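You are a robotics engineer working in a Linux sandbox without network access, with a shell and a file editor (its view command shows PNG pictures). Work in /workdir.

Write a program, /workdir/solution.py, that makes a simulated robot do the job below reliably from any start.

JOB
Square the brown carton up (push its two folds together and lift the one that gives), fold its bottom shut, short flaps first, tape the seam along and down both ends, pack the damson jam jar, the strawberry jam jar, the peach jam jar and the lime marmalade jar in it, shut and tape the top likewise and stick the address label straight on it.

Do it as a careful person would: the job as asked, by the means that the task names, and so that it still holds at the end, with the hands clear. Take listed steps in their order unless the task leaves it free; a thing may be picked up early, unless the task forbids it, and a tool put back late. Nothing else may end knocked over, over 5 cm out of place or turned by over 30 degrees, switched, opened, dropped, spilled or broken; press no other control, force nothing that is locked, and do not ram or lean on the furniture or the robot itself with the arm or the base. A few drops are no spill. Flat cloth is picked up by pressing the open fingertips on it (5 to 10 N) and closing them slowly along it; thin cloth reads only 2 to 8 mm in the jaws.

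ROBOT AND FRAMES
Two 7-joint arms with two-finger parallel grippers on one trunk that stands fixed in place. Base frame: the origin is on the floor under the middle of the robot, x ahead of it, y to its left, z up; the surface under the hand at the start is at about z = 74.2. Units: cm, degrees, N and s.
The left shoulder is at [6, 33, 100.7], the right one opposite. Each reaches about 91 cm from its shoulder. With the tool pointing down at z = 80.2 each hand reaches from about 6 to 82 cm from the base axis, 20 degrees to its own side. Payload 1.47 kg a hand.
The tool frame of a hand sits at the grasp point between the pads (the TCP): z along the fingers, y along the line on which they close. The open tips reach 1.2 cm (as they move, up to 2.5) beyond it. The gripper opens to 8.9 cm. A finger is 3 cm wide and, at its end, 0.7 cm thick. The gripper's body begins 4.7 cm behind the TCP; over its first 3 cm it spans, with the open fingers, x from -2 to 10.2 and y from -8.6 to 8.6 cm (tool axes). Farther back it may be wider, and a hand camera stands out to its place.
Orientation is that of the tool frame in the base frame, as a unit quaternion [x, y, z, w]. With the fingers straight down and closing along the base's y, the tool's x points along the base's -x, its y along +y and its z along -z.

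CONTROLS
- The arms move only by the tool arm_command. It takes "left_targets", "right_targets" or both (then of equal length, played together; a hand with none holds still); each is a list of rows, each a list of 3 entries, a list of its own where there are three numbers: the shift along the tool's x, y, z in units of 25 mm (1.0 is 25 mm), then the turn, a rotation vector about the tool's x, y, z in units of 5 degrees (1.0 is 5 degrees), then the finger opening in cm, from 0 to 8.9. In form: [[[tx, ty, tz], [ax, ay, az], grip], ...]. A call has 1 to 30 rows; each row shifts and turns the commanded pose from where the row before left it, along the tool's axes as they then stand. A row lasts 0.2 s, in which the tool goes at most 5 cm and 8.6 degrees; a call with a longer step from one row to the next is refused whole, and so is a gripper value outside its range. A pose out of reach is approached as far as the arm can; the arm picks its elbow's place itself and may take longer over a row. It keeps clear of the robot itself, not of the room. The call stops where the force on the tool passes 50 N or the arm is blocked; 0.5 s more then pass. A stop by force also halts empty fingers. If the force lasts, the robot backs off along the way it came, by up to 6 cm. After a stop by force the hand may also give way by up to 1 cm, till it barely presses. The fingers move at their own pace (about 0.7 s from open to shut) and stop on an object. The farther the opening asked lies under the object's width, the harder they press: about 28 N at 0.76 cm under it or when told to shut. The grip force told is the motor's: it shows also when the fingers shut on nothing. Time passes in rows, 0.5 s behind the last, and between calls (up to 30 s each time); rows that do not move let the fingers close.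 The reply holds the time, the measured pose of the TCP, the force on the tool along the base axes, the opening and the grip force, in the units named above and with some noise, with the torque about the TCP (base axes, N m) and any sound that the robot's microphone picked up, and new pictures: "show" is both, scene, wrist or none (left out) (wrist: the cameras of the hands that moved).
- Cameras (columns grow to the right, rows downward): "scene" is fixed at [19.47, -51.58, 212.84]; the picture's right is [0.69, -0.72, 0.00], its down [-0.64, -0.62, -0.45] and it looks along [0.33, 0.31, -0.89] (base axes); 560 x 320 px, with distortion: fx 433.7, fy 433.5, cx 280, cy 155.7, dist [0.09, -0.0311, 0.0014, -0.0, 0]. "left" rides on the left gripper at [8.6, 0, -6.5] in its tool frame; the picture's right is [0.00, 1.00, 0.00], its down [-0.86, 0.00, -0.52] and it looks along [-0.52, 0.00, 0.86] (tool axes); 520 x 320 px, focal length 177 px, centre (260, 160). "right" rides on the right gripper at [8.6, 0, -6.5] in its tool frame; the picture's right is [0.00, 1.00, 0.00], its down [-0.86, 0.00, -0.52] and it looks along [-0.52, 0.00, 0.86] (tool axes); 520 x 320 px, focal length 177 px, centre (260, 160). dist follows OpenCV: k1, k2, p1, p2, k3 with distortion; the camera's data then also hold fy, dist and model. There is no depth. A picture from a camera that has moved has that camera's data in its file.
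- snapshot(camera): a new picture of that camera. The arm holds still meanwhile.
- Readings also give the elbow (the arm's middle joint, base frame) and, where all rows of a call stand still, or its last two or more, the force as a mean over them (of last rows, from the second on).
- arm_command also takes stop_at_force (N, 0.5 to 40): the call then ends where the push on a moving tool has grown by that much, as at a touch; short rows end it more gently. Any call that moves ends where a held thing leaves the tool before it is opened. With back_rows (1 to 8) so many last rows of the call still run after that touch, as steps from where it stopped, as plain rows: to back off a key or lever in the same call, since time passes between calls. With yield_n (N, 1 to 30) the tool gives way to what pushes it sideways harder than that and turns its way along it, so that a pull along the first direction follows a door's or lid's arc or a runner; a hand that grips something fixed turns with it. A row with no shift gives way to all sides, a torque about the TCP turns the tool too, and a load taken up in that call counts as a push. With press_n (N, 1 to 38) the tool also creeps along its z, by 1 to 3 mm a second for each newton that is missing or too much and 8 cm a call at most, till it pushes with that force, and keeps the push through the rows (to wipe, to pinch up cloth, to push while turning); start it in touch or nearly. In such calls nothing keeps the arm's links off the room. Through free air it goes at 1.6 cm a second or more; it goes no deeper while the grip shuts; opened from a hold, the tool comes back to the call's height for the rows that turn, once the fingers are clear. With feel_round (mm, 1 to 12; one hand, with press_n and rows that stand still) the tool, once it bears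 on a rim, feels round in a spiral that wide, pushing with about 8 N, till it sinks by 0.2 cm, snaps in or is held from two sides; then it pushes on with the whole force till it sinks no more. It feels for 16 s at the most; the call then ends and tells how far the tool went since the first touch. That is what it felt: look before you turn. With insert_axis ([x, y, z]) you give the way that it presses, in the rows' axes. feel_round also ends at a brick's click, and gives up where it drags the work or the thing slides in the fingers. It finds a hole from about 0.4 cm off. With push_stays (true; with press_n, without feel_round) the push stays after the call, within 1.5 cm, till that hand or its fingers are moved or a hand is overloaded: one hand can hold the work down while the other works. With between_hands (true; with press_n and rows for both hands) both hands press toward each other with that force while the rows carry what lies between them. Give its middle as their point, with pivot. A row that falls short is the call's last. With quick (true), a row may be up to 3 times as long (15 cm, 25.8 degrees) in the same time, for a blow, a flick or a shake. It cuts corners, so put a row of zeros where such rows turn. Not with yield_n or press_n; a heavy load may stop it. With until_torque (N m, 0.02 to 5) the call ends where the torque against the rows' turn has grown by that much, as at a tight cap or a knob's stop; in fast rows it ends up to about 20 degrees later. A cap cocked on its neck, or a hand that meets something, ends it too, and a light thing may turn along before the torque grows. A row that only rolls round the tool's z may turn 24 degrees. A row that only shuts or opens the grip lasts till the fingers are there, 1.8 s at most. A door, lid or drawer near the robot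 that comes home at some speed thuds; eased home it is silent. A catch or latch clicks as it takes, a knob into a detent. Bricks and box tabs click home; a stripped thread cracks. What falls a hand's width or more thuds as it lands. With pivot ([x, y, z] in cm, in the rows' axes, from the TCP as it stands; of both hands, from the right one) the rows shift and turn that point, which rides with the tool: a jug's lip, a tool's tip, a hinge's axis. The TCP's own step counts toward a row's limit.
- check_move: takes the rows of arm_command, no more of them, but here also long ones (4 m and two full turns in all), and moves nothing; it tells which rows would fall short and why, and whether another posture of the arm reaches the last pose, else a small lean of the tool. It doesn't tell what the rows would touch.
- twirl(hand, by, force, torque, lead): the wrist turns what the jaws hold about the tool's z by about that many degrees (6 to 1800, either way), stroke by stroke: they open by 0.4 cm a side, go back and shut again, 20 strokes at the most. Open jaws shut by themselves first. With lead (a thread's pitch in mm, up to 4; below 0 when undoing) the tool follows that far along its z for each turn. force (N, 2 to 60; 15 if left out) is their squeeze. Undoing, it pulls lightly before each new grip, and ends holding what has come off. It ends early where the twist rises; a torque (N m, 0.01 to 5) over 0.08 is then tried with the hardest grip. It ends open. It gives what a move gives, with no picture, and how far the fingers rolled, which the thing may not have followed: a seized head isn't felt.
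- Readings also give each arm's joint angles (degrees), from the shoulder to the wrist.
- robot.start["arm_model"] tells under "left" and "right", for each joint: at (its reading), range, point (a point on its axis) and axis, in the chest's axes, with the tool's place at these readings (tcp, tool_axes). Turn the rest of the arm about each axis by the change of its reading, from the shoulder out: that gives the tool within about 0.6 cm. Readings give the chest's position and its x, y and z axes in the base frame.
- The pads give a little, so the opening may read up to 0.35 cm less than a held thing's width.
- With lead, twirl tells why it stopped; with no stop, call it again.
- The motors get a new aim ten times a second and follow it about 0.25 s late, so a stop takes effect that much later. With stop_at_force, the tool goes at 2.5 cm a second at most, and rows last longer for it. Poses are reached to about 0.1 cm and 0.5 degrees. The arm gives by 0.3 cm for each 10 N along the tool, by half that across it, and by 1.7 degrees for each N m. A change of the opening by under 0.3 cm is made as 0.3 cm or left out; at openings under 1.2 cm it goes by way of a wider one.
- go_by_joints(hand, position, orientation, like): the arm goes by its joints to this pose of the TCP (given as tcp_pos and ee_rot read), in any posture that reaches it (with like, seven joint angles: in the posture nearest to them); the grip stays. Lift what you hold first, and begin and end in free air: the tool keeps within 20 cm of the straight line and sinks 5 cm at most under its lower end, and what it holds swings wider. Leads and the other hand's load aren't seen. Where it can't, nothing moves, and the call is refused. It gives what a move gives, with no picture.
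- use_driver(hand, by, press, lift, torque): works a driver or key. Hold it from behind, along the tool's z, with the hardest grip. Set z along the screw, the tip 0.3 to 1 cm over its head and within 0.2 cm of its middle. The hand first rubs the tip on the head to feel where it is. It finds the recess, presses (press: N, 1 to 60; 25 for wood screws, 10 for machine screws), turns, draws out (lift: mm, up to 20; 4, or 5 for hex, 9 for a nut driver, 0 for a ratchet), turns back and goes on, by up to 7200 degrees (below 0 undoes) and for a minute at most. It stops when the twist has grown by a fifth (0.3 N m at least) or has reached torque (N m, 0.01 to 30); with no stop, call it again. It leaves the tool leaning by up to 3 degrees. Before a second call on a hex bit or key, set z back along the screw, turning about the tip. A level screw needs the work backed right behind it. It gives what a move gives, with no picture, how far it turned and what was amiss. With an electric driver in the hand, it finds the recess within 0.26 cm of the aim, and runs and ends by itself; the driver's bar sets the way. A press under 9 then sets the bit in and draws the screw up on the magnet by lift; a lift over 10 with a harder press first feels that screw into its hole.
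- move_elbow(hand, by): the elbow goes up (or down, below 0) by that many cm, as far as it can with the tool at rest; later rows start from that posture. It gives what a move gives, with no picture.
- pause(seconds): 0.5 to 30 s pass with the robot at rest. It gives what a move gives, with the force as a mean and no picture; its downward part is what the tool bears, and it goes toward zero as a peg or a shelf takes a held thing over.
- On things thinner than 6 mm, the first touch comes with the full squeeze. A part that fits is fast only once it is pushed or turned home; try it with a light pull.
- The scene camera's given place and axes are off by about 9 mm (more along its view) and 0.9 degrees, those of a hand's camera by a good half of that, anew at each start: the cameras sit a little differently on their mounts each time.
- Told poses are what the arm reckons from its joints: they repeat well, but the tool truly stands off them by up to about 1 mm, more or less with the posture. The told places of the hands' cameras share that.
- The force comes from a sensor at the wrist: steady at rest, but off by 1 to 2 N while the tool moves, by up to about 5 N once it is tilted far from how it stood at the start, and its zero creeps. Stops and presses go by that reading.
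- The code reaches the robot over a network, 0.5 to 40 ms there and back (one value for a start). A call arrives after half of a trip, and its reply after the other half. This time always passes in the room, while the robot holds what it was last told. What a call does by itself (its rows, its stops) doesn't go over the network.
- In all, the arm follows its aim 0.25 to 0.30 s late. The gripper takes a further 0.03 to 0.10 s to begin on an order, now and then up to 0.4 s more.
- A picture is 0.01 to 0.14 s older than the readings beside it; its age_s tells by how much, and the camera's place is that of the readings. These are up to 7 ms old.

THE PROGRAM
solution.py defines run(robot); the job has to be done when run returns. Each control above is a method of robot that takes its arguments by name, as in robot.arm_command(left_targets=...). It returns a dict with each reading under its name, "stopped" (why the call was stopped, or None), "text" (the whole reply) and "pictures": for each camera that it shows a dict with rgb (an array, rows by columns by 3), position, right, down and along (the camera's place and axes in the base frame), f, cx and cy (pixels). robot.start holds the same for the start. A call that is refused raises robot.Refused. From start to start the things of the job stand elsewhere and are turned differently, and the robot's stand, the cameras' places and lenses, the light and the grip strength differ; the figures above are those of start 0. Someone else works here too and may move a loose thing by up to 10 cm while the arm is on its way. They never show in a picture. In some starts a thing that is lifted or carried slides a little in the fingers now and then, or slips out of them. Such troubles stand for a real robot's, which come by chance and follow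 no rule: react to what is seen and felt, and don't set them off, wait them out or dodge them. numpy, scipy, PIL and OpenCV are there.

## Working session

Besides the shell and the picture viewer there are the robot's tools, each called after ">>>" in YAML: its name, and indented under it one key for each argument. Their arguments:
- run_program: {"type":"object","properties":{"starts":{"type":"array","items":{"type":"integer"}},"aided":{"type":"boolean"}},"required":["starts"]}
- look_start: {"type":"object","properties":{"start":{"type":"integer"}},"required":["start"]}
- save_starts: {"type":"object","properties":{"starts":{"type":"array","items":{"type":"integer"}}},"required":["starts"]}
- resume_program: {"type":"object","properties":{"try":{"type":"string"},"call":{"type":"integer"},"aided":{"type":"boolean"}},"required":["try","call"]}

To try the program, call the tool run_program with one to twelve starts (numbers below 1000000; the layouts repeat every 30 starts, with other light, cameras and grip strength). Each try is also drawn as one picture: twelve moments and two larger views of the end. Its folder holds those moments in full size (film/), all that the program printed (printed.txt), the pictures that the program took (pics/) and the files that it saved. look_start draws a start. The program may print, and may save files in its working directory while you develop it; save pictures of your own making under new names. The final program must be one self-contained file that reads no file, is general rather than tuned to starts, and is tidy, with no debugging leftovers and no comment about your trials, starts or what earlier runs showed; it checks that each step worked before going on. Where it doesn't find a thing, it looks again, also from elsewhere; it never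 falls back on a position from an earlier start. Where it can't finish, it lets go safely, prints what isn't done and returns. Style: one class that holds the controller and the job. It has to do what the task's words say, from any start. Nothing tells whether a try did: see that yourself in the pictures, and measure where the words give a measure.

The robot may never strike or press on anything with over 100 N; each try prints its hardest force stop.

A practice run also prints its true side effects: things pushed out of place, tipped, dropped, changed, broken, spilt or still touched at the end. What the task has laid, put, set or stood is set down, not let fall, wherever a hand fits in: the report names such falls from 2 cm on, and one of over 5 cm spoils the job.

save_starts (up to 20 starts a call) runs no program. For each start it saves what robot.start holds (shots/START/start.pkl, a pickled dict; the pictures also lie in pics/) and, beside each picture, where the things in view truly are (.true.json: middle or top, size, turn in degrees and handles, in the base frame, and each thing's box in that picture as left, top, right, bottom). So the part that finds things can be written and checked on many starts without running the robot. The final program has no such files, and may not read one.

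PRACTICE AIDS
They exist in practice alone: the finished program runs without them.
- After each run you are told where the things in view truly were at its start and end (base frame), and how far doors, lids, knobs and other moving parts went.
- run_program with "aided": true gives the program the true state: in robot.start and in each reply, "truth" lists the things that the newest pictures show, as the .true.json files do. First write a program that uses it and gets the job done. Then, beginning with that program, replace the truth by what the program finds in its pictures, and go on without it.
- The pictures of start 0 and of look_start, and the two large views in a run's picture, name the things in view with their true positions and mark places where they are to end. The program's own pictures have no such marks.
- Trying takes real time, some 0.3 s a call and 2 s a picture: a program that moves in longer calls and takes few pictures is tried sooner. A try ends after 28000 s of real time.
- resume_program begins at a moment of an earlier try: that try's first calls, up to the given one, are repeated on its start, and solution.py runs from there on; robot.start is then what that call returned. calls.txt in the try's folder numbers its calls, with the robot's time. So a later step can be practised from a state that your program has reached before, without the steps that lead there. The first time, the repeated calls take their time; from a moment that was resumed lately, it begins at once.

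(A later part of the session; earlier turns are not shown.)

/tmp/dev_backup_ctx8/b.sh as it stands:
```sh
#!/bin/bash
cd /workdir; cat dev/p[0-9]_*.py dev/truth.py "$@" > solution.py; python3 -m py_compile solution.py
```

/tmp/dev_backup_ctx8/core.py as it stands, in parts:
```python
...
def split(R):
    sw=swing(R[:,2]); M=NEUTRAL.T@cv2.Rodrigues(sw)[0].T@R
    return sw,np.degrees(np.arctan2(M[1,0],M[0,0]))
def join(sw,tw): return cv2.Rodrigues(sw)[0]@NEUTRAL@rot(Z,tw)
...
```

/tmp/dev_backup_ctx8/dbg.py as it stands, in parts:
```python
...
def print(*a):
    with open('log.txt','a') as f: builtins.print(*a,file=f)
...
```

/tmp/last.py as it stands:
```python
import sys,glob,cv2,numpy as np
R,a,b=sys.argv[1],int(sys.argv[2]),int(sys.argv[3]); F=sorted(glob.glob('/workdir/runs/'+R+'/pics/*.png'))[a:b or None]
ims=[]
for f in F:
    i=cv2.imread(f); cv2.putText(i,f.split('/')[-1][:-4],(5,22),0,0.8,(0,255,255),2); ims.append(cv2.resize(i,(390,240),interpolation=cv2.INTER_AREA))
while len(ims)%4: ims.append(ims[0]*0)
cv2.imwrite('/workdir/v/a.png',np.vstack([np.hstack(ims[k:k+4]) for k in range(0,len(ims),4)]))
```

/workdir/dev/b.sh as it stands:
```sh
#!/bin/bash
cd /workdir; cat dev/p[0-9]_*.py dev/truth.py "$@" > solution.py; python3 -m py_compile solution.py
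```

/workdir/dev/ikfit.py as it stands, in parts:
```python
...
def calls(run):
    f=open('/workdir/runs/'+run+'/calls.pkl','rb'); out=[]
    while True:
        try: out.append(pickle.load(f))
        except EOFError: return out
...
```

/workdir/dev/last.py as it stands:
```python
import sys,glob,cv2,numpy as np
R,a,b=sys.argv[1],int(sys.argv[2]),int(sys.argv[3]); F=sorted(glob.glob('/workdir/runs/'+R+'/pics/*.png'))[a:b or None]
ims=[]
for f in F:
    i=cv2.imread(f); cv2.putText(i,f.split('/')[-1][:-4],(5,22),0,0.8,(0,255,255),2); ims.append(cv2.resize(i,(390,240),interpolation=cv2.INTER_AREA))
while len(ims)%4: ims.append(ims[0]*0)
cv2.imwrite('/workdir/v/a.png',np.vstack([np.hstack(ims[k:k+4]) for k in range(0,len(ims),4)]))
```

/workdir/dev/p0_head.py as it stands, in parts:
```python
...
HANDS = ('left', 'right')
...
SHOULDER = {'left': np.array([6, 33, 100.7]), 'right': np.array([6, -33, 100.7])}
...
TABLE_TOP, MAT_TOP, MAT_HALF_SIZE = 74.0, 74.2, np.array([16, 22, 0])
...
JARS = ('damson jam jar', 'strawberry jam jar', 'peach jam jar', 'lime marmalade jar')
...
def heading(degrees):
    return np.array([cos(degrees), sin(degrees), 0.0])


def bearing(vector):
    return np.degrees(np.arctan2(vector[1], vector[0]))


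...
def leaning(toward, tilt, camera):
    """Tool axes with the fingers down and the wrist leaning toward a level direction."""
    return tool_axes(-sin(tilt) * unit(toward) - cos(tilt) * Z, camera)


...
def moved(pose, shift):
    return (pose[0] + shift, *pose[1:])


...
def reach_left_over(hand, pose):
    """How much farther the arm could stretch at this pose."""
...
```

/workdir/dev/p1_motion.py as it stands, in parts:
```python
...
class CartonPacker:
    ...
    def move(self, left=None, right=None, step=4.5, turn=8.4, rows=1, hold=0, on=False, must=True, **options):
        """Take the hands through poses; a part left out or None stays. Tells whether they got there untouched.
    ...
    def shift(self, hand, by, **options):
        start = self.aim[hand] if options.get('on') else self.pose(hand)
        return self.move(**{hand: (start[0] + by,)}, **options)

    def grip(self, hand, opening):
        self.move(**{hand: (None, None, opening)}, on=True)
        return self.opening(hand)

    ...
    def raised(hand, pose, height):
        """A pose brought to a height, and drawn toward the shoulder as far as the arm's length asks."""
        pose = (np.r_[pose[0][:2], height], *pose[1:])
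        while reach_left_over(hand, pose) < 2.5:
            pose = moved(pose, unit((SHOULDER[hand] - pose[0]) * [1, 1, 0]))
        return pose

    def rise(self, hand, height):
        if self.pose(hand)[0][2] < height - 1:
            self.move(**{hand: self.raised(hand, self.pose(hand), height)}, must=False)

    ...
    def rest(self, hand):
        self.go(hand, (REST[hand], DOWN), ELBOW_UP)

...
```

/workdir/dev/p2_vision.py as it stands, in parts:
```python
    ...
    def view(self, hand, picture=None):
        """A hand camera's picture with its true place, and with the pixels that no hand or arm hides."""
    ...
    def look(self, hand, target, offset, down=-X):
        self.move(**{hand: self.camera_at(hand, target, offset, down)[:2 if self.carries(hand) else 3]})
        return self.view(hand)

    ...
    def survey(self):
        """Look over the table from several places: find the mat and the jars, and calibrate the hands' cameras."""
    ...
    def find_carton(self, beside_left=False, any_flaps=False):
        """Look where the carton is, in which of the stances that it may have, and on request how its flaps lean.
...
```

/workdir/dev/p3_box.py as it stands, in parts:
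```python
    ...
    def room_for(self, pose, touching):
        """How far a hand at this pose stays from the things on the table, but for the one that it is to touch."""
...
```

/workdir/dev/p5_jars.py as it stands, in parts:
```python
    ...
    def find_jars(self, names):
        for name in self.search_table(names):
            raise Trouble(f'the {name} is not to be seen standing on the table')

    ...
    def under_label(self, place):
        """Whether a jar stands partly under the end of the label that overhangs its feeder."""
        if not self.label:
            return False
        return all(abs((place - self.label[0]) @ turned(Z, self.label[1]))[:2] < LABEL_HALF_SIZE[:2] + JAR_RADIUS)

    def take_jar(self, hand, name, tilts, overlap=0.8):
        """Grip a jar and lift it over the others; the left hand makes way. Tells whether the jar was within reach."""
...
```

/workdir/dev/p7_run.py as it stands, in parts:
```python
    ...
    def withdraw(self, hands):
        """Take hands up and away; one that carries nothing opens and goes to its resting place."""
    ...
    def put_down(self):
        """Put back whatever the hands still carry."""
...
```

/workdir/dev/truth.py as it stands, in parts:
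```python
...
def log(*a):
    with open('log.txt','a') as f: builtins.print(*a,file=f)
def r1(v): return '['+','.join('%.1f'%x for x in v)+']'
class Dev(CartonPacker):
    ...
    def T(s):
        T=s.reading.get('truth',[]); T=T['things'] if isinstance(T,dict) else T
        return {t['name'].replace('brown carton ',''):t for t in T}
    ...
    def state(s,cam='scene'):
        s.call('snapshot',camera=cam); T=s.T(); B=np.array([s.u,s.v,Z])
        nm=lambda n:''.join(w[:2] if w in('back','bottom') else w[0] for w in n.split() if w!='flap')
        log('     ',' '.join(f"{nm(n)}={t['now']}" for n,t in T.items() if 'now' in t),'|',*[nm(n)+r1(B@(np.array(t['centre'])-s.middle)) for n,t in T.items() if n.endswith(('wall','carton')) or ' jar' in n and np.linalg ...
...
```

View /workdir/v/a.png

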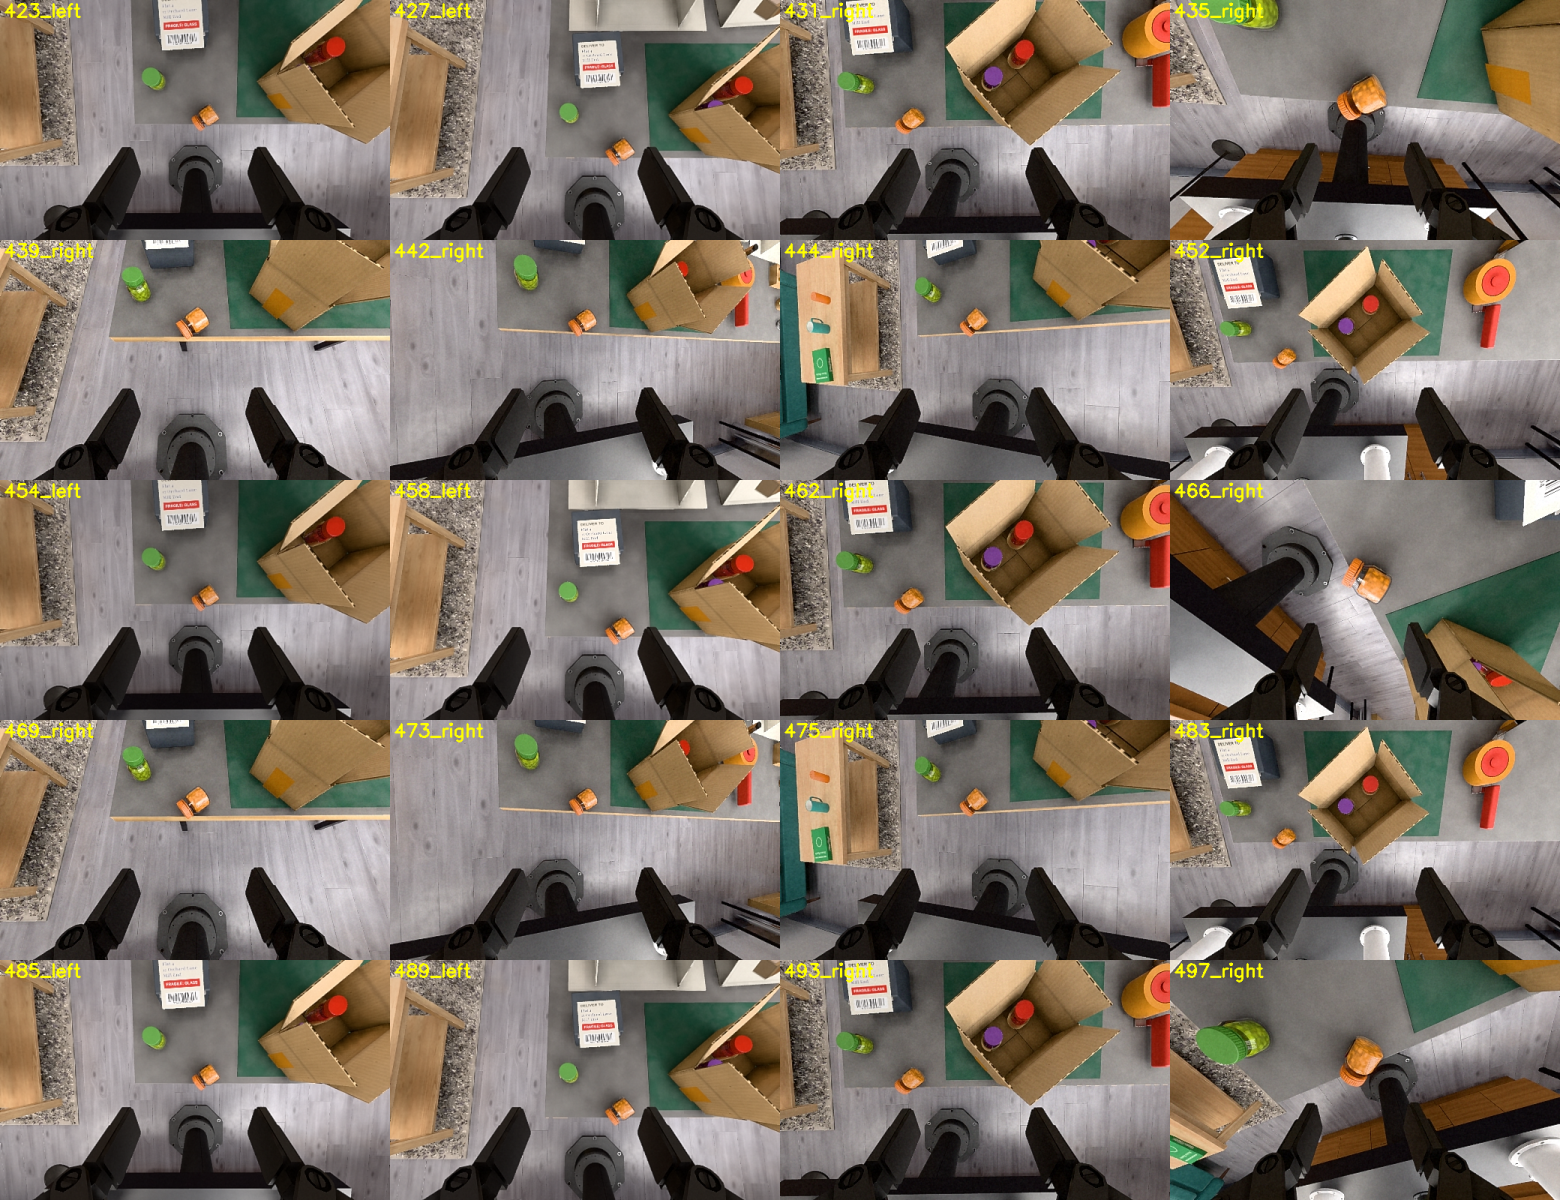

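```bash
cd /workdir; python3 dev/last.py 114_start348 -32 -24; python3 - <<'E'
L=[l.split() for l in open('/workdir/runs/114_start348/calls.txt')]
print(' '.join(f"{l[0]}:{l[1]}{l[3][0]}" for l in L[330:372]))
E
sed -n '/def room_for/,/^$/p' dev/p3_box.py; grep -n "def " dev/p3_box.py; cat dev/r.sh; cat dev/truth.py | head -70
```

```text
331:640.2s 332:641.5a 333:643.9a 334:645.6a 335:647.1a 336:648.6a 337:649.4a 338:650.2g 339:651.1a 340:652.5a 341:653.5a 342:655.9g 343:657.8a 344:657.9s 345:660.7a 346:660.8s 347:662.2a 348:664.2g 349:666.5a 350:666.5s 351:668.1a 352:670.1g 353:671.7a 354:671.7s 355:672.9a 356:674.7g 357:677.9a 358:677.9s 359:679.4a 360:681.9a 361:682.0s 362:683.5a 363:685.5a 364:685.5s 365:687.5a 366:687.5s 367:688.5a 368:689.3g 369:690.1a 370:690.8a 371:692.6a 372:694.5g
    def room_for(self, pose, touching):
        """How far a hand at this pose stays from the things on the table, but for the one that it is to touch."""
        def gap(middle, half, yaw=0):
            beyond = abs((points - middle) @ turned(Z, yaw)) - half
            return (np.linalg.norm(np.maximum(beyond, 0), axis=1) + np.minimum(beyond.max(1), 0)).min()

3:    def at(self, s, t, h):
6:    def set_carton(self, place, u, state):
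11:    def room_for(self, pose, touching):
13:        def gap(middle, half, yaw=0):
32:    def best_on_mat(self, merit):
35:    def turning_place(self):
37:        def merit(place):
45:    def working_place(self):
47:        def merit(place):
59:    def lay_out(self):
75:    def square_up(self):
80:        def left_axes(tilt):
83:        def squeeze(force, rows, lift=0.0):
115:        def slide(angle):
118:        def on_fold(angle, off=0.0):
139:    def clamping(point, u, roll, gap):
149:    def turn_carton(self, hold, state, carry):
154:        def both(poses, **options):
183:    def swivel(self):
190:        def on_flap(f, back, opening):
206:    def swivel_shut(self, place, direction):
208:        def on_lid(hand, f, height):
233:    def free_flaps(self):
237:    def against_flap(hinge, out, axes, angle, radius):
245:    def pinching_flap(self, angle, opening, back=0.0, s=-7, slant=60):
252:    def pinch_far_flap(self, pose):
257:    def fold_short_flaps(self, over):
263:        def way(hand, angles):
277:    def fold_long_flaps(self):
281:        def on_short_flaps(height, opening):
284:        def on_near_flap(s, angle):
311:    def hold_flaps_down(self):
313:        def on_long_flaps(angle):
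335:    def splay_long_flaps(self):
337:        def on_near_flap(angle):
341:        def on_far_flap(angle, opening, back=0.0):
344:        def bend(angles, **options):
#!/bin/bash
# r.sh try call xN.py : build for resume_program with the packer's state after that call
cd /workdir; python3 - "$1" "$2" > /tmp/state.py <<'P'
import pickle,sys,base64
f=open(f'/workdir/runs/{sys.argv[1]}/states.pkl','rb')
while True:
    n,d=pickle.load(f)
    if n==int(sys.argv[2]): break
print('STATE=%r'%base64.b64encode(pickle.dumps(d)))
P
dev/b.sh /tmp/state.py $3
import builtins, pickle
REFUSED_FREE=0
np.set_printoptions(precision=2,suppress=True,linewidth=200)
def log(*a):
    with open('log.txt','a') as f: builtins.print(*a,file=f)
def r1(v): return '['+','.join('%.1f'%x for x in v)+']'
class Dev(CartonPacker):
    ncall=0; verbose=True; shots=0
    def call(s,name,**kw):
        with open('states.pkl','ab') as f: pickle.dump((s.ncall,{k:v for k,v in s.__dict__.items() if k not in('robot','reading','overview','peek','heard')}),f)
        s.ncall+=1; before={h:(s.reading[h+'_joint angles'],s.aim[h]) for h in HANDS}; r=s.logged(name,kw)
        with open('calls.pkl','ab') as f: pickle.dump(dict(n=s.ncall,name=name,kw=kw,before=before,after={k:v for k,v in r.items() if k not in('pictures','truth')}),f)
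        if (r['stopped'] and 'as was asked' not in r['stopped']) or 'out of reach' in r['text']:
            log('  !!',s.ncall,(r['stopped'] or '')[:110],[l[:210] for l in r['text'].split('\n') if 'out of reach' in l],[[int(x) for x in s.reading[h+'_joint angles']] for h in HANDS])
            if s.strict and ('passed its limit' in (r['stopped'] or '') or 'blocked' in (r['stopped'] or '')): s.need(False,'hard stop')
        snd=[l for l in r['text'].split('\n') if 'ound' in l or 'heard' in l or 'microphone' in l]
        s.heard=s.heard+[l.replace('heard: ','') for l in snd]
        return r
    def logged(s,name,kw):
        try: return super().call(name,**kw)
        except Refusal as e: s.ncall-=REFUSED_FREE; log('  !!',s.ncall,name,e); raise
    def T(s):
        T=s.reading.get('truth',[]); T=T['things'] if isinstance(T,dict) else T
        return {t['name'].replace('brown carton ',''):t for t in T}
    def mark(s,tag,*values):
        if values: return log(s.ncall,tag,*[np.round(v,2) if v is not None and not isinstance(v,str) else v for v in values])
        B=np.array([s.u,s.v,Z]); out=[s.ncall,tag]
        if tag.startswith('roll'):
            p,R=s.pose('right'); a,A,_=s.aim['right']; o=s.at(0,0,LID)
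            return log(*out,'at',r1((B@(p+R@s.roller-o))[::2]),'aim',r1((B@(a+A@s.roller-o))[::2]),'F'+r1(B@s.force('right')),'LF'+r1(B@s.force('left')),*s.noises())
        for h in HANDS:
            out+=[h[0].upper()+r1(B@(s.tips(h)-s.middle)),'F'+r1(B@s.force(h)),'w%.1f'%s.opening(h),str([int(x) for x in s.reading[h+'_joint angles']]).replace(' ','')]
        if s.held==('right','tape gun') and s.roller is not None and s.opening('right')>1.5 and s.aim['right'][2]==0:
            p,R=s.pose('right'); out+=['roller'+r1(B@(p+R@s.roller-s.at(0,0,LID)))]
        if tag in('flat','lifted'): out+=['span %.2f'%np.linalg.norm(s.tips('left')-s.tips('right'))]
        log(*out,*s.noises())
        if s.verbose and tag in s.peek: s.state()
    heard=[]
    def noises(s): h,s.heard=s.heard,[]; return h
    peek=(); strict=True
    def state(s,cam='scene'):
        s.call('snapshot',camera=cam); T=s.T(); B=np.array([s.u,s.v,Z])
        nm=lambda n:''.join(w[:2] if w in('back','bottom') else w[0] for w in n.split() if w!='flap')
        log('     ',' '.join(f"{nm(n)}={t['now']}" for n,t in T.items() if 'now' in t),'|',*[nm(n)+r1(B@(np.array(t['centre'])-s.middle)) for n,t in T.items() if n.endswith(('wall','carton')) or ' jar' in n and np.linalg.norm(np.array(t['centre'])-s.middle)<12],T.get('inside',{}).get('yaw'))
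    def view(s,hand,picture=None):
        v=super().view(hand,picture)
        pickle.dump(dict(view={**v,'rgb':(v['rgb']*255).astype(np.uint8),'hsv':None},white=s.white[hand],truth=s.T(),hand=hand,pose=s.pose(hand),box=(s.middle,s.u,s.stance,s.leans),gun=s.gun,mat=s.mat),open('k%03d_%s.pkl'%(s.ncall,hand),'wb')); return v
    def fit_carton(s,view,stance,any_flaps):
        r=super().fit_carton(view,stance,any_flaps)
        if any_flaps: s.call('snapshot',camera='scene'); log('      flaps',' '.join(f"{n}={t['now']}" for n,t in s.T().items() if 'now' in t and 'flap' in n))
        T=s.T()
        if r[0]>GOOD_FIT and 'left wall' in T and 'right wall' in T and s.stance!='flat':
            l,q=np.array(T['left wall']['centre']),np.array(T['right wall']['centre']); log('      true',r1((l+q)/2),'%.1f'%((bearing(q-l)+180)%180-180),'wall',T['left wall'].get('now'))
        return r

def resumed(robot):
    import base64; b=Dev(robot); b.__dict__.update(pickle.loads(base64.b64decode(STATE))); return b
def guarded(b,job):
    try: job()
    except Trouble as e: log('GAVE UP',repr(e))
    b.state()
```

View /workdir/v/a.png

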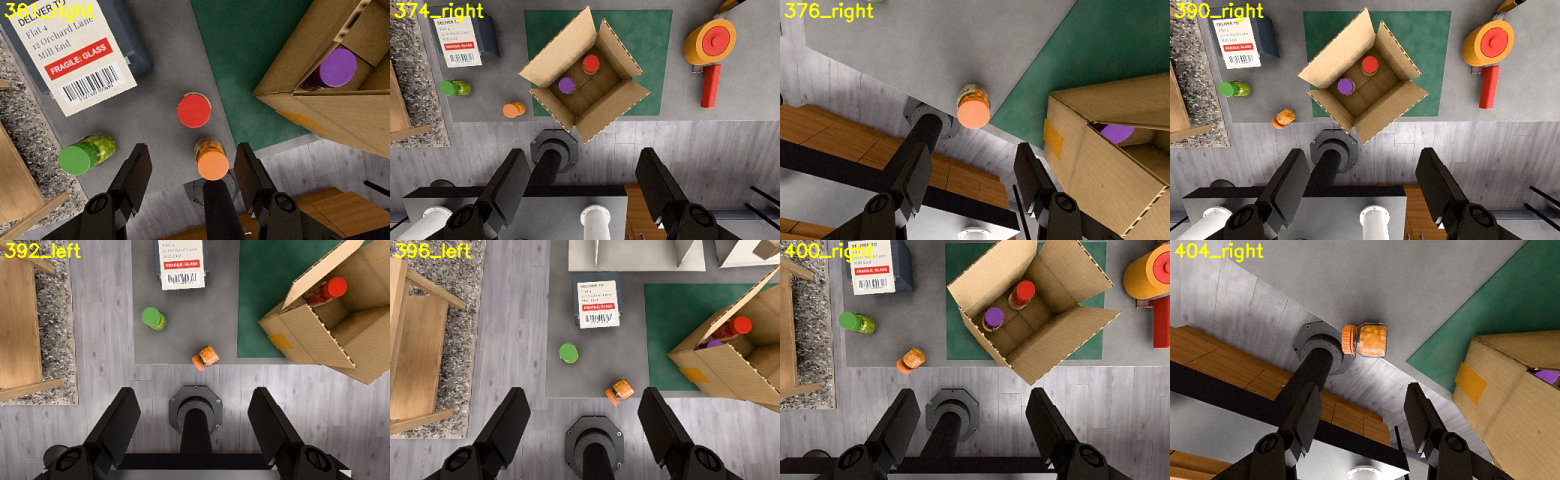

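```bash
cd /workdir; sed -n 1,58p dev/p3_box.py
cat > dev/x4.py <<'E'
def topple(b,name,rng):
    """lay a jar on its side near where it stood"""
    b.find_jars([name]); place=b.jars[name].copy(); hand='left'
    if not b.take_jar('left',name,(48,35),2): log('cannot take',name); return None
    held=np.degrees(np.arccos(-b.aim[hand][1][2,2])); found=[]
    for _ in range(400):
        p=place+np.r_[rng.uniform(-7,7,2),0]; yaw=rng.uniform(-150,150); p[2]=TABLE_TOP+2.9
        pose=p,leaning(heading(yaw),30,heading(yaw)),6.2
        if abs(p[0]-b.mat[0])<12 and b.mat[1]+16<p[1]<b.mat[1]+48 and min(reach_left_over(hand,pose),reach_left_over(hand,moved(pose,14*Z)))>3 and all(np.linalg.norm(p-q)>9 for q in b.jars.values()) and not b.under_label(p+[3,0,0]) and b.room_for(pose,name)>0.3:
            found.append((pose,yaw)); break
    if not found:
        b.put_down(); b.rest('left'); log('no place',name); return None
    pose,yaw=found[0]
    b.move(left=(pose[0]+13*Z,pose[1]),turn=6); b.shift('left',-9*Z)
    b.move(left=moved(pose[:2],-1*Z),stop_at_force=3); b.held=None
    b.grip('left',7); b.shift('left',14*Z); b.rest('left')
    b.jars[name]=pose[0]-1.6*heading(yaw); log(b.ncall,'LAID',name,r1(b.jars[name]),'yaw %.0f'%yaw)
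    return yaw
def views(b,name,yaw=None):
    place=b.jars[name]
    for hand in HANDS:
        try:
            log(b.ncall,'VIEW top',name,hand); b.look(hand,place,[0,0,24])
            if hand=='left':
                log(b.ncall,'VIEW near',name,hand); b.look(hand,place,[-15,0,26])
            for turn,tilt in ((0,0),(50,22)):
                toward=heading(bearing(place-SHOULDER[hand])+turn); axes=leaning(-toward,tilt,toward)
                if yaw is not None and turn: axes=leaning(heading(yaw),25,heading(yaw))
                pose=place+1.6*Z-10*axes[:,2],axes,7.2
                if reach_left_over(hand,pose)>2.5 and (hand=='left' or yaw is None or not turn):
                    b.move(**{hand:[b.raised(hand,pose,99),pose]}); log(b.ncall,'VIEW grasp',name,hand); b.view(hand); b.rise(hand,99)
        except Trouble as e: log('trouble',e)
        b.rest(hand)
def run(robot):
    b=Dev(robot); b.survey(); b.find_jars(JARS); b.find_carton(); b.rest('right')
    rng=np.random.default_rng(int(abs(b.mat[0]*1e4))); yaws={}
    for name in JARS: views(b,name)
    for name in JARS:
        try: yaws[name]=topple(b,name,rng)
        except Trouble as e: log('trouble',e); b.put_down(); b.withdraw(HANDS)
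    for name,yaw in yaws.items():
        if yaw is not None: views(b,name,yaw)
    for hand, ahead, left, back in (('left', -6, 34, 8), ('left', 4, 40, 16), ('right', -6, 14, 8),('left', -8, 26, 20)):
        log(b.ncall,'VIEW search all',hand); b.look(hand, b.mat + [ahead, left, 0], [-back, 0, 38]); b.rest(hand)
    b.state(); log({n:t for n,t in b.T().items() if 'jar' in n})
E
dev/b.sh dev/x4.py
```

```text
    # ---------------------------------------------------------------- places

    def at(self, s, t, h):
        return self.middle + s * self.u + t * self.v + h * Z

    def set_carton(self, place, u, state):
        self.middle = np.array([place[0], place[1], MAT_TOP + MIDDLE_HEIGHT[state]])
        self.u, self.v, self.stance = u, np.cross(Z, u), state
        self.possible_stances.add(state)

    def room_for(self, pose, touching):
        """How far a hand at this pose stays from the things on the table, but for the one that it is to touch."""
        def gap(middle, half, yaw=0):
            beyond = abs((points - middle) @ turned(Z, yaw)) - half
            return (np.linalg.norm(np.maximum(beyond, 0), axis=1) + np.minimum(beyond.max(1), 0)).min()

        points = pose[0] + hand_outline(pose[2]) @ pose[1].T
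        lean = self.free_flaps().min()
        top, width = LID + FLAP * (lean < 70), HALF_WIDTH + CARD + FLAP * sin(max(0, -lean))
        gaps = {'leaflets': gap(self.mat + [33, 0, 10], [15, 80, 10]),
                'carton': gap(self.at(0, 0, top - 12), [HALF_LENGTH + CARD, width, 12], bearing(self.u))}
        if self.gun:
            gaps['tape gun'] = gap(self.gun[0], [15.3, 6.3, 2.9], self.gun[1])
        if self.label:
            gaps['feeder'] = gap(self.label[0] + 2.6 * heading(self.label[1]) - 4 * Z, [5.9, 6, 4.2], self.label[1])
            gaps['label'] = gap(self.label[0] + 0.8 * Z, LABEL_HALF_SIZE + [0.5, 0.5, 1.4], self.label[1])
        for name, place in self.jars.items():
            apart = np.linalg.norm((points - place)[:, :2], axis=1) - JAR_RADIUS
            gaps[name] = np.maximum(apart, points[:, 2] - place[2] - JAR_HEIGHT / 2).min()
        return min(size for name, size in gaps.items() if name != touching)

    def best_on_mat(self, merit):
        return max((self.mat + [x, y, 0] for x in range(-8, 5) for y in range(-5, 8)), key=merit)

    def turning_place(self):
        """Where both hands have reach and room at the carton's ends all through a turn."""
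        def merit(place):
            poses = [item for roll, height in ((ROLL, 8.9), (ROLL + 90, 7.4))
                     for item in self.clamping(place + height * Z, -Y, roll, 12).items()]
            spare = [min(reach_left_over(hand, pose) - 1.5, self.room_for(pose, 'carton'), 2) for hand, pose in poses]
            return min(spare) + 0.1 * sum(spare) - 0.03 * (place[0] - 57) ** 2 - 0.004 * (place[1] - self.mat[1]) ** 2

        return self.best_on_mat(merit)

    def working_place(self):
        """Place and direction of the carton that suit the left hand's hold and the right hand's pass with the gun."""
        def merit(place):
            left, right = (np.linalg.norm((place - SHOULDER[hand])[:2]) for hand in HANDS)
            jars = min((np.linalg.norm((place - jar)[:2]) for jar in self.jars.values()), default=30)
            return -(max(0, left - 77) ** 2 + 0.3 * max(0, 74 - left) ** 2 + 2 * (right - 57) ** 2
                     + 2 * max(0, 25 - jars) ** 2 + 0.05 * (place[1] - self.mat[1]) ** 2
                     + 30 * (place[0] < self.mat[0] - 7))

        place = self.best_on_mat(merit)
        return place, heading(bearing(place - SHOULDER['right']) - 54.5)

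    # ---------------------------------------------------------------- squaring up and turning
```

>>> run_program:
  starts: [1118,1086,1247,1136,1129,1061]
  aided: true

```text
start 1118: the program ran to its end; ended at 384 s after 244 calls; force stops 0; side effects: none; picture: runs/115_start1118/film.png
truly, at the start (base frame, cm): brown carton middle [59.7, -20.6, 74.4], turned -71.0 degrees; damson jam jar middle [48.3, 15.8, 77.1], turned 20.0 degrees; brown carton inside top [55.9, -21.9, 81.5], turned -71.0 degrees; strawberry jam jar middle [52.7, 3.6, 77.1], turned 143.0 degrees; peach jam jar middle [73.2, 13.3, 77.1], turned -105.0 degrees; lime marmalade jar middle [58.5, 16.5, 77.1], turned 144.0 degrees; address label middle [69.2, 2.4, 81.5], turned -89.0 degrees; brown carton left bottom flap middle [51.4, -20.3, 75.0], turned to 0.0 degrees (shut 90.0, open 0.0); brown carton front bottom flap middle [52.0, -23.2, 74.4], turned to 0.0 degrees (shut 90.0, open 0.0); label feeder middle [71.8, 2.5, 77.7], turned -89.0 degrees; brown carton left wall middle [58.7, -17.7, 75.0], turned to 2.0 degrees (shut 90.0, open 0.0); brown carton back bottom flap middle [56.5, -36.5, 75.3], turned to 0.0 degrees (shut 90.0, open 0.0); brown carton left top flap middle [66.0, -15.2, 75.0], turned to 0.0 degrees (shut 90.0, open 0.0); brown carton back wall middle [64.2, -33.8, 75.3], turned to 178.0 degrees (shut 90.0, open 0.0); brown carton front top flap middle [67.4, -17.9, 74.4], turned to 0.0 degrees (shut 90.0, open 0.0)
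truly, at the end (base frame, cm): brown carton middle [59.7, -20.6, 74.4], turned -71.0 degrees; damson jam jar middle [49.3, 17.8, 76.5], turned 170.0 degrees; brown carton inside top [55.9, -21.9, 81.5], turned -71.0 degrees; strawberry jam jar middle [49.7, 4.9, 76.5], turned 20.0 degrees; peach jam jar middle [69.9, 17.1, 76.5], turned -17.0 degrees; lime marmalade jar middle [60.2, 19.5, 76.5], turned 159.0 degrees; address label middle [69.2, 2.4, 81.5], turned -89.0 degrees; brown carton back bottom flap middle [56.5, -36.5, 75.3], turned to 0.0 degrees (shut 90.0, open 0.0); brown carton front bottom flap middle [52.0, -23.2, 74.4], turned to 0.0 degrees (shut 90.0, open 0.0); brown carton left bottom flap middle [51.4, -20.3, 75.0], turned to 0.0 degrees (shut 90.0, open 0.0); brown carton back wall middle [64.2, -33.8, 75.3], turned to 178.0 degrees (shut 90.0, open 0.0); brown carton left wall middle [58.7, -17.7, 75.0], turned to 2.0 degrees (shut 90.0, open 0.0)
truly, parts that move: brown carton left bottom flap turns from 90 (shut) to 0 (open) degrees: 0 at the start, 0 to 0 on the way, 0 at the end; brown carton front bottom flap turns from 90 (shut) to 0 (open) degrees: 0 at the start, 0 to 0 on the way, 0 at the end; brown carton left wall turns from 90 (shut) to 0 (open) degrees: 2 at the start, 2 to 2 on the way, 2 at the end; brown carton back bottom flap turns from 90 (shut) to 0 (open) degrees: 0 at the start, 0 to 0 on the way, 0 at the end; brown carton left top flap turns from 90 (shut) to 0 (open) degrees: 0 at the start, 0 to 0 on the way, 0 at the end; brown carton back wall turns from 90 (shut) to 0 (open) degrees: 178 at the start, 178 to 178 on the way, 178 at the end; brown carton front top flap turns from 90 (shut) to 0 (open) degrees: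 0 at the start, 0 to 0 on the way, 0 at the end; brown carton back top flap turns from 90 (shut) to 0 (open) degrees: 0 at the start, 0 to 0 on the way, 0 at the end

start 1086: the program ran to its end; ended at 363 s after 224 calls; force stops 0; side effects: none; picture: runs/115_start1086/film.png
truly, at the start (base frame, cm): damson jam jar middle [49.4, 29.7, 77.1], turned -132.0 degrees; brown carton inside top [56.0, -6.0, 81.5], turned -90.0 degrees; strawberry jam jar middle [58.9, 31.1, 77.1], turned -117.0 degrees; peach jam jar middle [49.3, 10.7, 77.2], turned 39.0 degrees; lime marmalade jar middle [59.0, 13.5, 77.1], turned -90.0 degrees; address label middle [71.0, 18.0, 81.5], turned -90.0 degrees; brown carton front bottom flap middle [51.9, -6.0, 74.4], turned to 0.0 degrees (shut 90.0, open 0.0); brown carton left bottom flap middle [52.3, -3.0, 75.0], turned to 0.0 degrees (shut 90.0, open 0.0); brown carton back bottom flap middle [51.9, -20.0, 75.3], turned to 0.0 degrees (shut 90.0, open 0.0); brown carton left wall middle [60.0, -3.0, 75.0], turned to 2.0 degrees (shut 90.0, open 0.0); brown carton back wall middle [60.0, -20.0, 75.3], turned to 178.0 degrees (shut 90.0, open 0.0); brown carton left top flap middle [67.7, -3.0, 75.0], turned to 0.0 degrees (shut 90.0, open 0.0); brown carton front top flap middle [68.1, -6.0, 74.4], turned to 0.0 degrees (shut 90.0, open 0.0); brown carton back top flap middle [68.1, -20.0, 75.3], turned to 0.0 degrees (shut 90.0, open 0.0)
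truly, at the end (base frame, cm): damson jam jar middle [50.8, 23.9, 76.5], turned 134.0 degrees; brown carton inside top [56.0, -6.0, 81.5], turned -90.0 degrees; strawberry jam jar middle [62.4, 32.7, 76.5], turned 9.0 degrees; peach jam jar middle [49.4, 10.8, 77.2], turned 37.0 degrees; lime marmalade jar middle [55.9, 9.2, 76.7], turned 26.0 degrees; address label middle [71.0, 18.0, 81.5], turned -90.0 degrees; brown carton back bottom flap middle [51.9, -20.0, 75.3], turned to 0.0 degrees (shut 90.0, open 0.0); red tape gun middle [63.4, -43.3, 76.9], turned 5.0 degrees; brown carton back wall middle [60.0, -20.0, 75.3], turned to 178.0 degrees (shut 90.0, open 0.0)
truly, parts that move: brown carton front bottom flap turns from 90 (shut) to 0 (open) degrees: 0 at the start, 0 to 0 on the way, 0 at the end; brown carton left bottom flap turns from 90 (shut) to 0 (open) degrees: 0 at the start, 0 to 0 on the way, 0 at the end; brown carton back bottom flap turns from 90 (shut) to 0 (open) degrees: 0 at the start, 0 to 0 on the way, 0 at the end; brown carton left wall turns from 90 (shut) to 0 (open) degrees: 2 at the start, 2 to 2 on the way, 2 at the end; brown carton back wall turns from 90 (shut) to 0 (open) degrees: 178 at the start, 178 to 178 on the way, 178 at the end; brown carton left top flap turns from 90 (shut) to 0 (open) degrees: 0 at the start, 0 to 0 on the way, 0 at the end; brown carton front top flap turns from 90 (shut) to 0 (open) degrees: 0 at the start, 0 to 0 on the way, 0 at the end; brown carton back top flap turns from 90 (shut) to 0 (open) degrees: 0 at the start, 0 to 0 on the way, 0 at the end

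start 1247: the program ran to its end; ended at 412 s after 253 calls; force stops 0; side effects: none; picture: runs/115_start1247/film.png
truly, at the start (base frame, cm): brown carton middle [60.6, -22.0, 74.4], turned -108.0 degrees; damson jam jar middle [58.0, 3.3, 77.1], turned 87.0 degrees; brown carton inside top [56.9, -20.8, 81.5], turned -108.0 degrees; strawberry jam jar middle [48.9, 4.5, 77.1], turned 135.0 degrees; peach jam jar middle [53.7, 14.0, 77.1], turned 19.0 degrees; lime marmalade jar middle [68.8, 16.2, 77.1], turned 177.0 degrees; address label middle [71.0, 3.0, 81.5], turned -90.0 degrees; brown carton left bottom flap middle [54.2, -16.8, 75.0], turned to 0.0 degrees (shut 90.0, open 0.0); brown carton front bottom flap middle [52.9, -19.5, 74.4], turned to 0.0 degrees (shut 90.0, open 0.0); brown carton back bottom flap middle [48.6, -32.8, 75.3], turned to 0.0 degrees (shut 90.0, open 0.0); brown carton left wall middle [61.6, -19.2, 75.0], turned to 2.0 degrees (shut 90.0, open 0.0); brown carton back wall middle [56.3, -35.3, 75.3], turned to 178.0 degrees (shut 90.0, open 0.0); label feeder middle [73.6, 3.0, 77.7], turned -90.0 degrees; brown carton left top flap middle [68.9, -21.6, 75.0], turned to 0.0 degrees (shut 90.0, open 0.0); brown carton front top flap middle [68.4, -24.5, 74.4], turned to 0.0 degrees (shut 90.0, open 0.0); brown carton back top flap middle [64.0, -37.8, 75.3], turned to 0.0 degrees (shut 90.0, open 0.0)
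truly, at the end (base frame, cm): damson jam jar middle [58.8, -0.9, 76.5], turned -63.0 degrees; brown carton inside top [56.9, -20.8, 81.5], turned -108.0 degrees; strawberry jam jar middle [49.6, -0.9, 76.5], turned 173.0 degrees; peach jam jar middle [51.5, 12.2, 76.5], turned -176.0 degrees; lime marmalade jar middle [64.0, 11.6, 76.5], turned 153.0 degrees; address label middle [71.0, 3.0, 81.5], turned -90.0 degrees; brown carton back bottom flap middle [48.6, -32.8, 75.3], turned to 0.0 degrees (shut 90.0, open 0.0); brown carton back wall middle [56.3, -35.3, 75.3], turned to 178.0 degrees (shut 90.0, open 0.0); brown carton back top flap middle [64.0, -37.8, 75.3], turned to 0.0 degrees (shut 90.0, open 0.0); brown carton front bottom flap middle [52.9, -19.5, 74.4], turned to 0.0 degrees (shut 90.0, open 0.0); brown carton left bottom flap middle [54.2, -16.8, 75.0], turned to 0.0 degrees (shut 90.0, open 0.0)
truly, parts that move: brown carton left bottom flap turns from 90 (shut) to 0 (open) degrees: 0 at the start, 0 to 0 on the way, 0 at the end; brown carton front bottom flap turns from 90 (shut) to 0 (open) degrees: 0 at the start, 0 to 0 on the way, 0 at the end; brown carton back bottom flap turns from 90 (shut) to 0 (open) degrees: 0 at the start, 0 to 0 on the way, 0 at the end; brown carton left wall turns from 90 (shut) to 0 (open) degrees: 2 at the start, 2 to 2 on the way, 2 at the end; brown carton back wall turns from 90 (shut) to 0 (open) degrees: 178 at the start, 178 to 178 on the way, 178 at the end; brown carton left top flap turns from 90 (shut) to 0 (open) degrees: 0 at the start, 0 to 0 on the way, 0 at the end; brown carton front top flap turns from 90 (shut) to 0 (open) degrees: 0 at the start, 0 to 0 on the way, 0 at the end; brown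 carton back top flap turns from 90 (shut) to 0 (open) degrees: 0 at the start, 0 to 0 on the way, 0 at the end

start 1136: the program ran to its end; ended at 366 s after 224 calls; force stops 0; side effects: none; picture: runs/115_start1136/film.png
truly, at the start (base frame, cm): damson jam jar middle [53.5, 23.1, 77.1], turned -109.0 degrees; brown carton inside top [61.0, -11.0, 81.5], turned -90.0 degrees; strawberry jam jar middle [66.5, 17.0, 77.1], turned 94.0 degrees; peach jam jar middle [69.4, 24.0, 77.1], turned -108.0 degrees; lime marmalade jar middle [55.0, 6.7, 77.1], turned -114.0 degrees; address label middle [76.0, 13.0, 81.5], turned -90.0 degrees; brown carton front bottom flap middle [56.9, -11.0, 74.4], turned to 0.0 degrees (shut 90.0, open 0.0); brown carton left bottom flap middle [57.3, -8.0, 75.0], turned to 0.0 degrees (shut 90.0, open 0.0); brown carton back bottom flap middle [56.9, -25.0, 75.3], turned to 0.0 degrees (shut 90.0, open 0.0); brown carton left wall middle [65.0, -8.0, 75.0], turned to 2.0 degrees (shut 90.0, open 0.0); brown carton back wall middle [65.0, -25.0, 75.3], turned to 178.0 degrees (shut 90.0, open 0.0)
truly, at the end (base frame, cm): damson jam jar middle [54.1, 16.9, 76.5], turned 11.0 degrees; brown carton inside top [61.0, -11.0, 81.5], turned -90.0 degrees; strawberry jam jar middle [66.7, 17.0, 77.1], turned 94.0 degrees; peach jam jar middle [69.7, 25.5, 76.5], turned 22.0 degrees; lime marmalade jar middle [54.2, 4.8, 76.5], turned 167.0 degrees; address label middle [76.0, 13.0, 81.5], turned -90.0 degrees; brown carton back bottom flap middle [56.9, -25.0, 75.3], turned to 0.0 degrees (shut 90.0, open 0.0); brown carton back wall middle [65.0, -25.0, 75.3], turned to 178.0 degrees (shut 90.0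, open 0.0)
truly, parts that move: brown carton front bottom flap turns from 90 (shut) to 0 (open) degrees: 0 at the start, 0 to 0 on the way, 0 at the end; brown carton left bottom flap turns from 90 (shut) to 0 (open) degrees: 0 at the start, 0 to 0 on the way, 0 at the end; brown carton back bottom flap turns from 90 (shut) to 0 (open) degrees: 0 at the start, 0 to 0 on the way, 0 at the end; brown carton left wall turns from 90 (shut) to 0 (open) degrees: 2 at the start, 2 to 2 on the way, 2 at the end; brown carton back wall turns from 90 (shut) to 0 (open) degrees: 178 at the start, 178 to 178 on the way, 178 at the end; brown carton back top flap turns from 90 (shut) to 0 (open) degrees: 0 at the start, 0 to 0 on the way, 0 at the end; brown carton left top flap turns from 90 (shut) to 0 (open) degrees: 0 at the start, 0 to 0 on the way, 0 at the end; brown carton front top flap turns from 90 (shut) to 0 (open) degrees: 0 at the start, 0 to 0 on the way, 0 at the end

start 1129: the program ran to its end; ended at 349 s after 207 calls; force stops 0; side effects: none; picture: runs/115_start1129/film.png
truly, at the start (base frame, cm): brown carton middle [66.7, -11.9, 74.4], turned -89.0 degrees; damson jam jar middle [65.0, 21.2, 77.1], turned 55.0 degrees; brown carton inside top [62.8, -12.0, 81.5], turned -89.0 degrees; strawberry jam jar middle [65.4, 10.8, 77.1], turned 173.0 degrees; peach jam jar middle [74.9, 24.2, 77.1], turned 25.0 degrees; lime marmalade jar middle [74.5, 10.1, 77.1], turned 81.0 degrees; address label middle [86.0, 13.0, 81.5], turned -90.0 degrees; brown carton left bottom flap middle [58.9, -9.0, 75.0], turned to 0.0 degrees (shut 90.0, open 0.0); brown carton front bottom flap middle [58.6, -12.0, 74.4], turned to 0.0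 degrees (shut 90.0, open 0.0); brown carton back bottom flap middle [58.8, -26.0, 75.3], turned to 0.0 degrees (shut 90.0, open 0.0); brown carton left wall middle [66.7, -8.9, 75.0], turned to 2.0 degrees (shut 90.0, open 0.0); brown carton back wall middle [66.9, -25.9, 75.3], turned to 178.0 degrees (shut 90.0, open 0.0); brown carton left top flap middle [74.4, -8.8, 75.0], turned to 0.0 degrees (shut 90.0, open 0.0); brown carton front top flap middle [74.9, -11.8, 74.4], turned to 0.0 degrees (shut 90.0, open 0.0); brown carton back top flap middle [75.0, -25.8, 75.3], turned to 0.0 degrees (shut 90.0, open 0.0)
truly, at the end (base frame, cm): damson jam jar middle [64.6, 21.2, 76.5], turned -179.0 degrees; brown carton inside top [62.8, -12.0, 81.5], turned -89.0 degrees; strawberry jam jar middle [64.8, 5.5, 76.5], turned -58.0 degrees; peach jam jar middle [77.9, 22.7, 76.5], turned -117.0 degrees; lime marmalade jar middle [74.6, 10.2, 77.1], turned 82.0 degrees; address label middle [86.0, 13.0, 81.5], turned -90.0 degrees; brown carton back bottom flap middle [58.8, -26.0, 75.3], turned to 0.0 degrees (shut 90.0, open 0.0)
truly, parts that move: brown carton left bottom flap turns from 90 (shut) to 0 (open) degrees: 0 at the start, 0 to 0 on the way, 0 at the end; brown carton front bottom flap turns from 90 (shut) to 0 (open) degrees: 0 at the start, 0 to 0 on the way, 0 at the end; brown carton back bottom flap turns from 90 (shut) to 0 (open) degrees: 0 at the start, 0 to 0 on the way, 0 at the end; brown carton left wall turns from 90 (shut) to 0 (open) degrees: 2 at the start, 2 to 2 on the way, 2 at the end; brown carton back wall turns from 90 (shut) to 0 (open) degrees: 178 at the start, 178 to 178 on the way, 178 at the end; brown carton left top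 flap turns from 90 (shut) to 0 (open) degrees: 0 at the start, 0 to 0 on the way, 0 at the end; brown carton front top flap turns from 90 (shut) to 0 (open) degrees: 0 at the start, 0 to 0 on the way, 0 at the end; brown carton back top flap turns from 90 (shut) to 0 (open) degrees: 0 at the start, 0 to 0 on the way, 0 at the end

start 1061: the program ran to its end; ended at 368 s after 227 calls; force stops 0; side effects: none; picture: runs/115_start1061/film.png
truly, at the start (base frame, cm): brown carton middle [69.3, -24.0, 74.4], turned -77.0 degrees; damson jam jar middle [58.6, -0.4, 77.1], turned 26.0 degrees; brown carton inside top [65.5, -24.9, 81.5], turned -77.0 degrees; strawberry jam jar middle [60.3, 17.1, 77.1], turned 13.0 degrees; peach jam jar middle [71.0, 18.0, 77.1], turned -95.0 degrees; lime marmalade jar middle [58.6, 8.1, 77.1], turned 110.0 degrees; address label middle [71.2, 2.6, 81.5], turned -87.0 degrees; brown carton left bottom flap middle [61.1, -22.8, 75.0], turned to 0.0 degrees (shut 90.0, open 0.0); brown carton front bottom flap middle [61.4, -25.9, 74.4], turned to 0.0 degrees (shut 90.0, open 0.0); brown carton left wall middle [68.6, -21.1, 75.0], turned to 2.0 degrees (shut 90.0, open 0.0); label feeder middle [73.8, 2.7, 77.7], turned -87.0 degrees; brown carton back bottom flap middle [64.6, -39.5, 75.3], turned to 0.0 degrees (shut 90.0, open 0.0)
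truly, at the end (base frame, cm): brown carton middle [69.3, -24.0, 74.4], turned -77.0 degrees; damson jam jar middle [59.7, -2.8, 76.5], turned 117.0 degrees; brown carton inside top [65.5, -24.9, 81.5], turned -77.0 degrees; strawberry jam jar middle [59.4, 18.4, 76.5], turned 178.0 degrees; peach jam jar middle [75.4, 18.8, 76.5], turned 43.0 degrees; lime marmalade jar middle [58.7, 8.0, 77.1], turned 109.0 degrees; address label middle [71.2, 2.6, 81.5], turned -87.0 degrees; brown carton back bottom flap middle [64.6, -39.5, 75.3], turned to 0.0 degrees (shut 90.0, open 0.0); brown carton front bottom flap middle [61.4, -25.9, 74.4], turned to 0.0 degrees (shut 90.0, open 0.0); brown carton left bottom flap middle [61.1, -22.8, 75.0], turned to 0.0 degrees (shut 90.0, open 0.0)
truly, parts that move: brown carton left bottom flap turns from 90 (shut) to 0 (open) degrees: 0 at the start, 0 to 0 on the way, 0 at the end; brown carton front bottom flap turns from 90 (shut) to 0 (open) degrees: 0 at the start, 0 to 0 on the way, 0 at the end; brown carton left wall turns from 90 (shut) to 0 (open) degrees: 2 at the start, 2 to 2 on the way, 2 at the end; brown carton back bottom flap turns from 90 (shut) to 0 (open) degrees: 0 at the start, 0 to 0 on the way, 0 at the end; brown carton left top flap turns from 90 (shut) to 0 (open) degrees: 0 at the start, 0 to 0 on the way, 0 at the end; brown carton front top flap turns from 90 (shut) to 0 (open) degrees: 0 at the start, 0 to 0 on the way, 0 at the end; brown carton back wall turns from 90 (shut) to 0 (open) degrees: 178 at the start, 178 to 178 on the way, 178 at the end; brown carton back top flap turns from 90 (shut) to 0 (open) degrees: 0 at the start, 0 to 0 on the way, 0 at the end
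```

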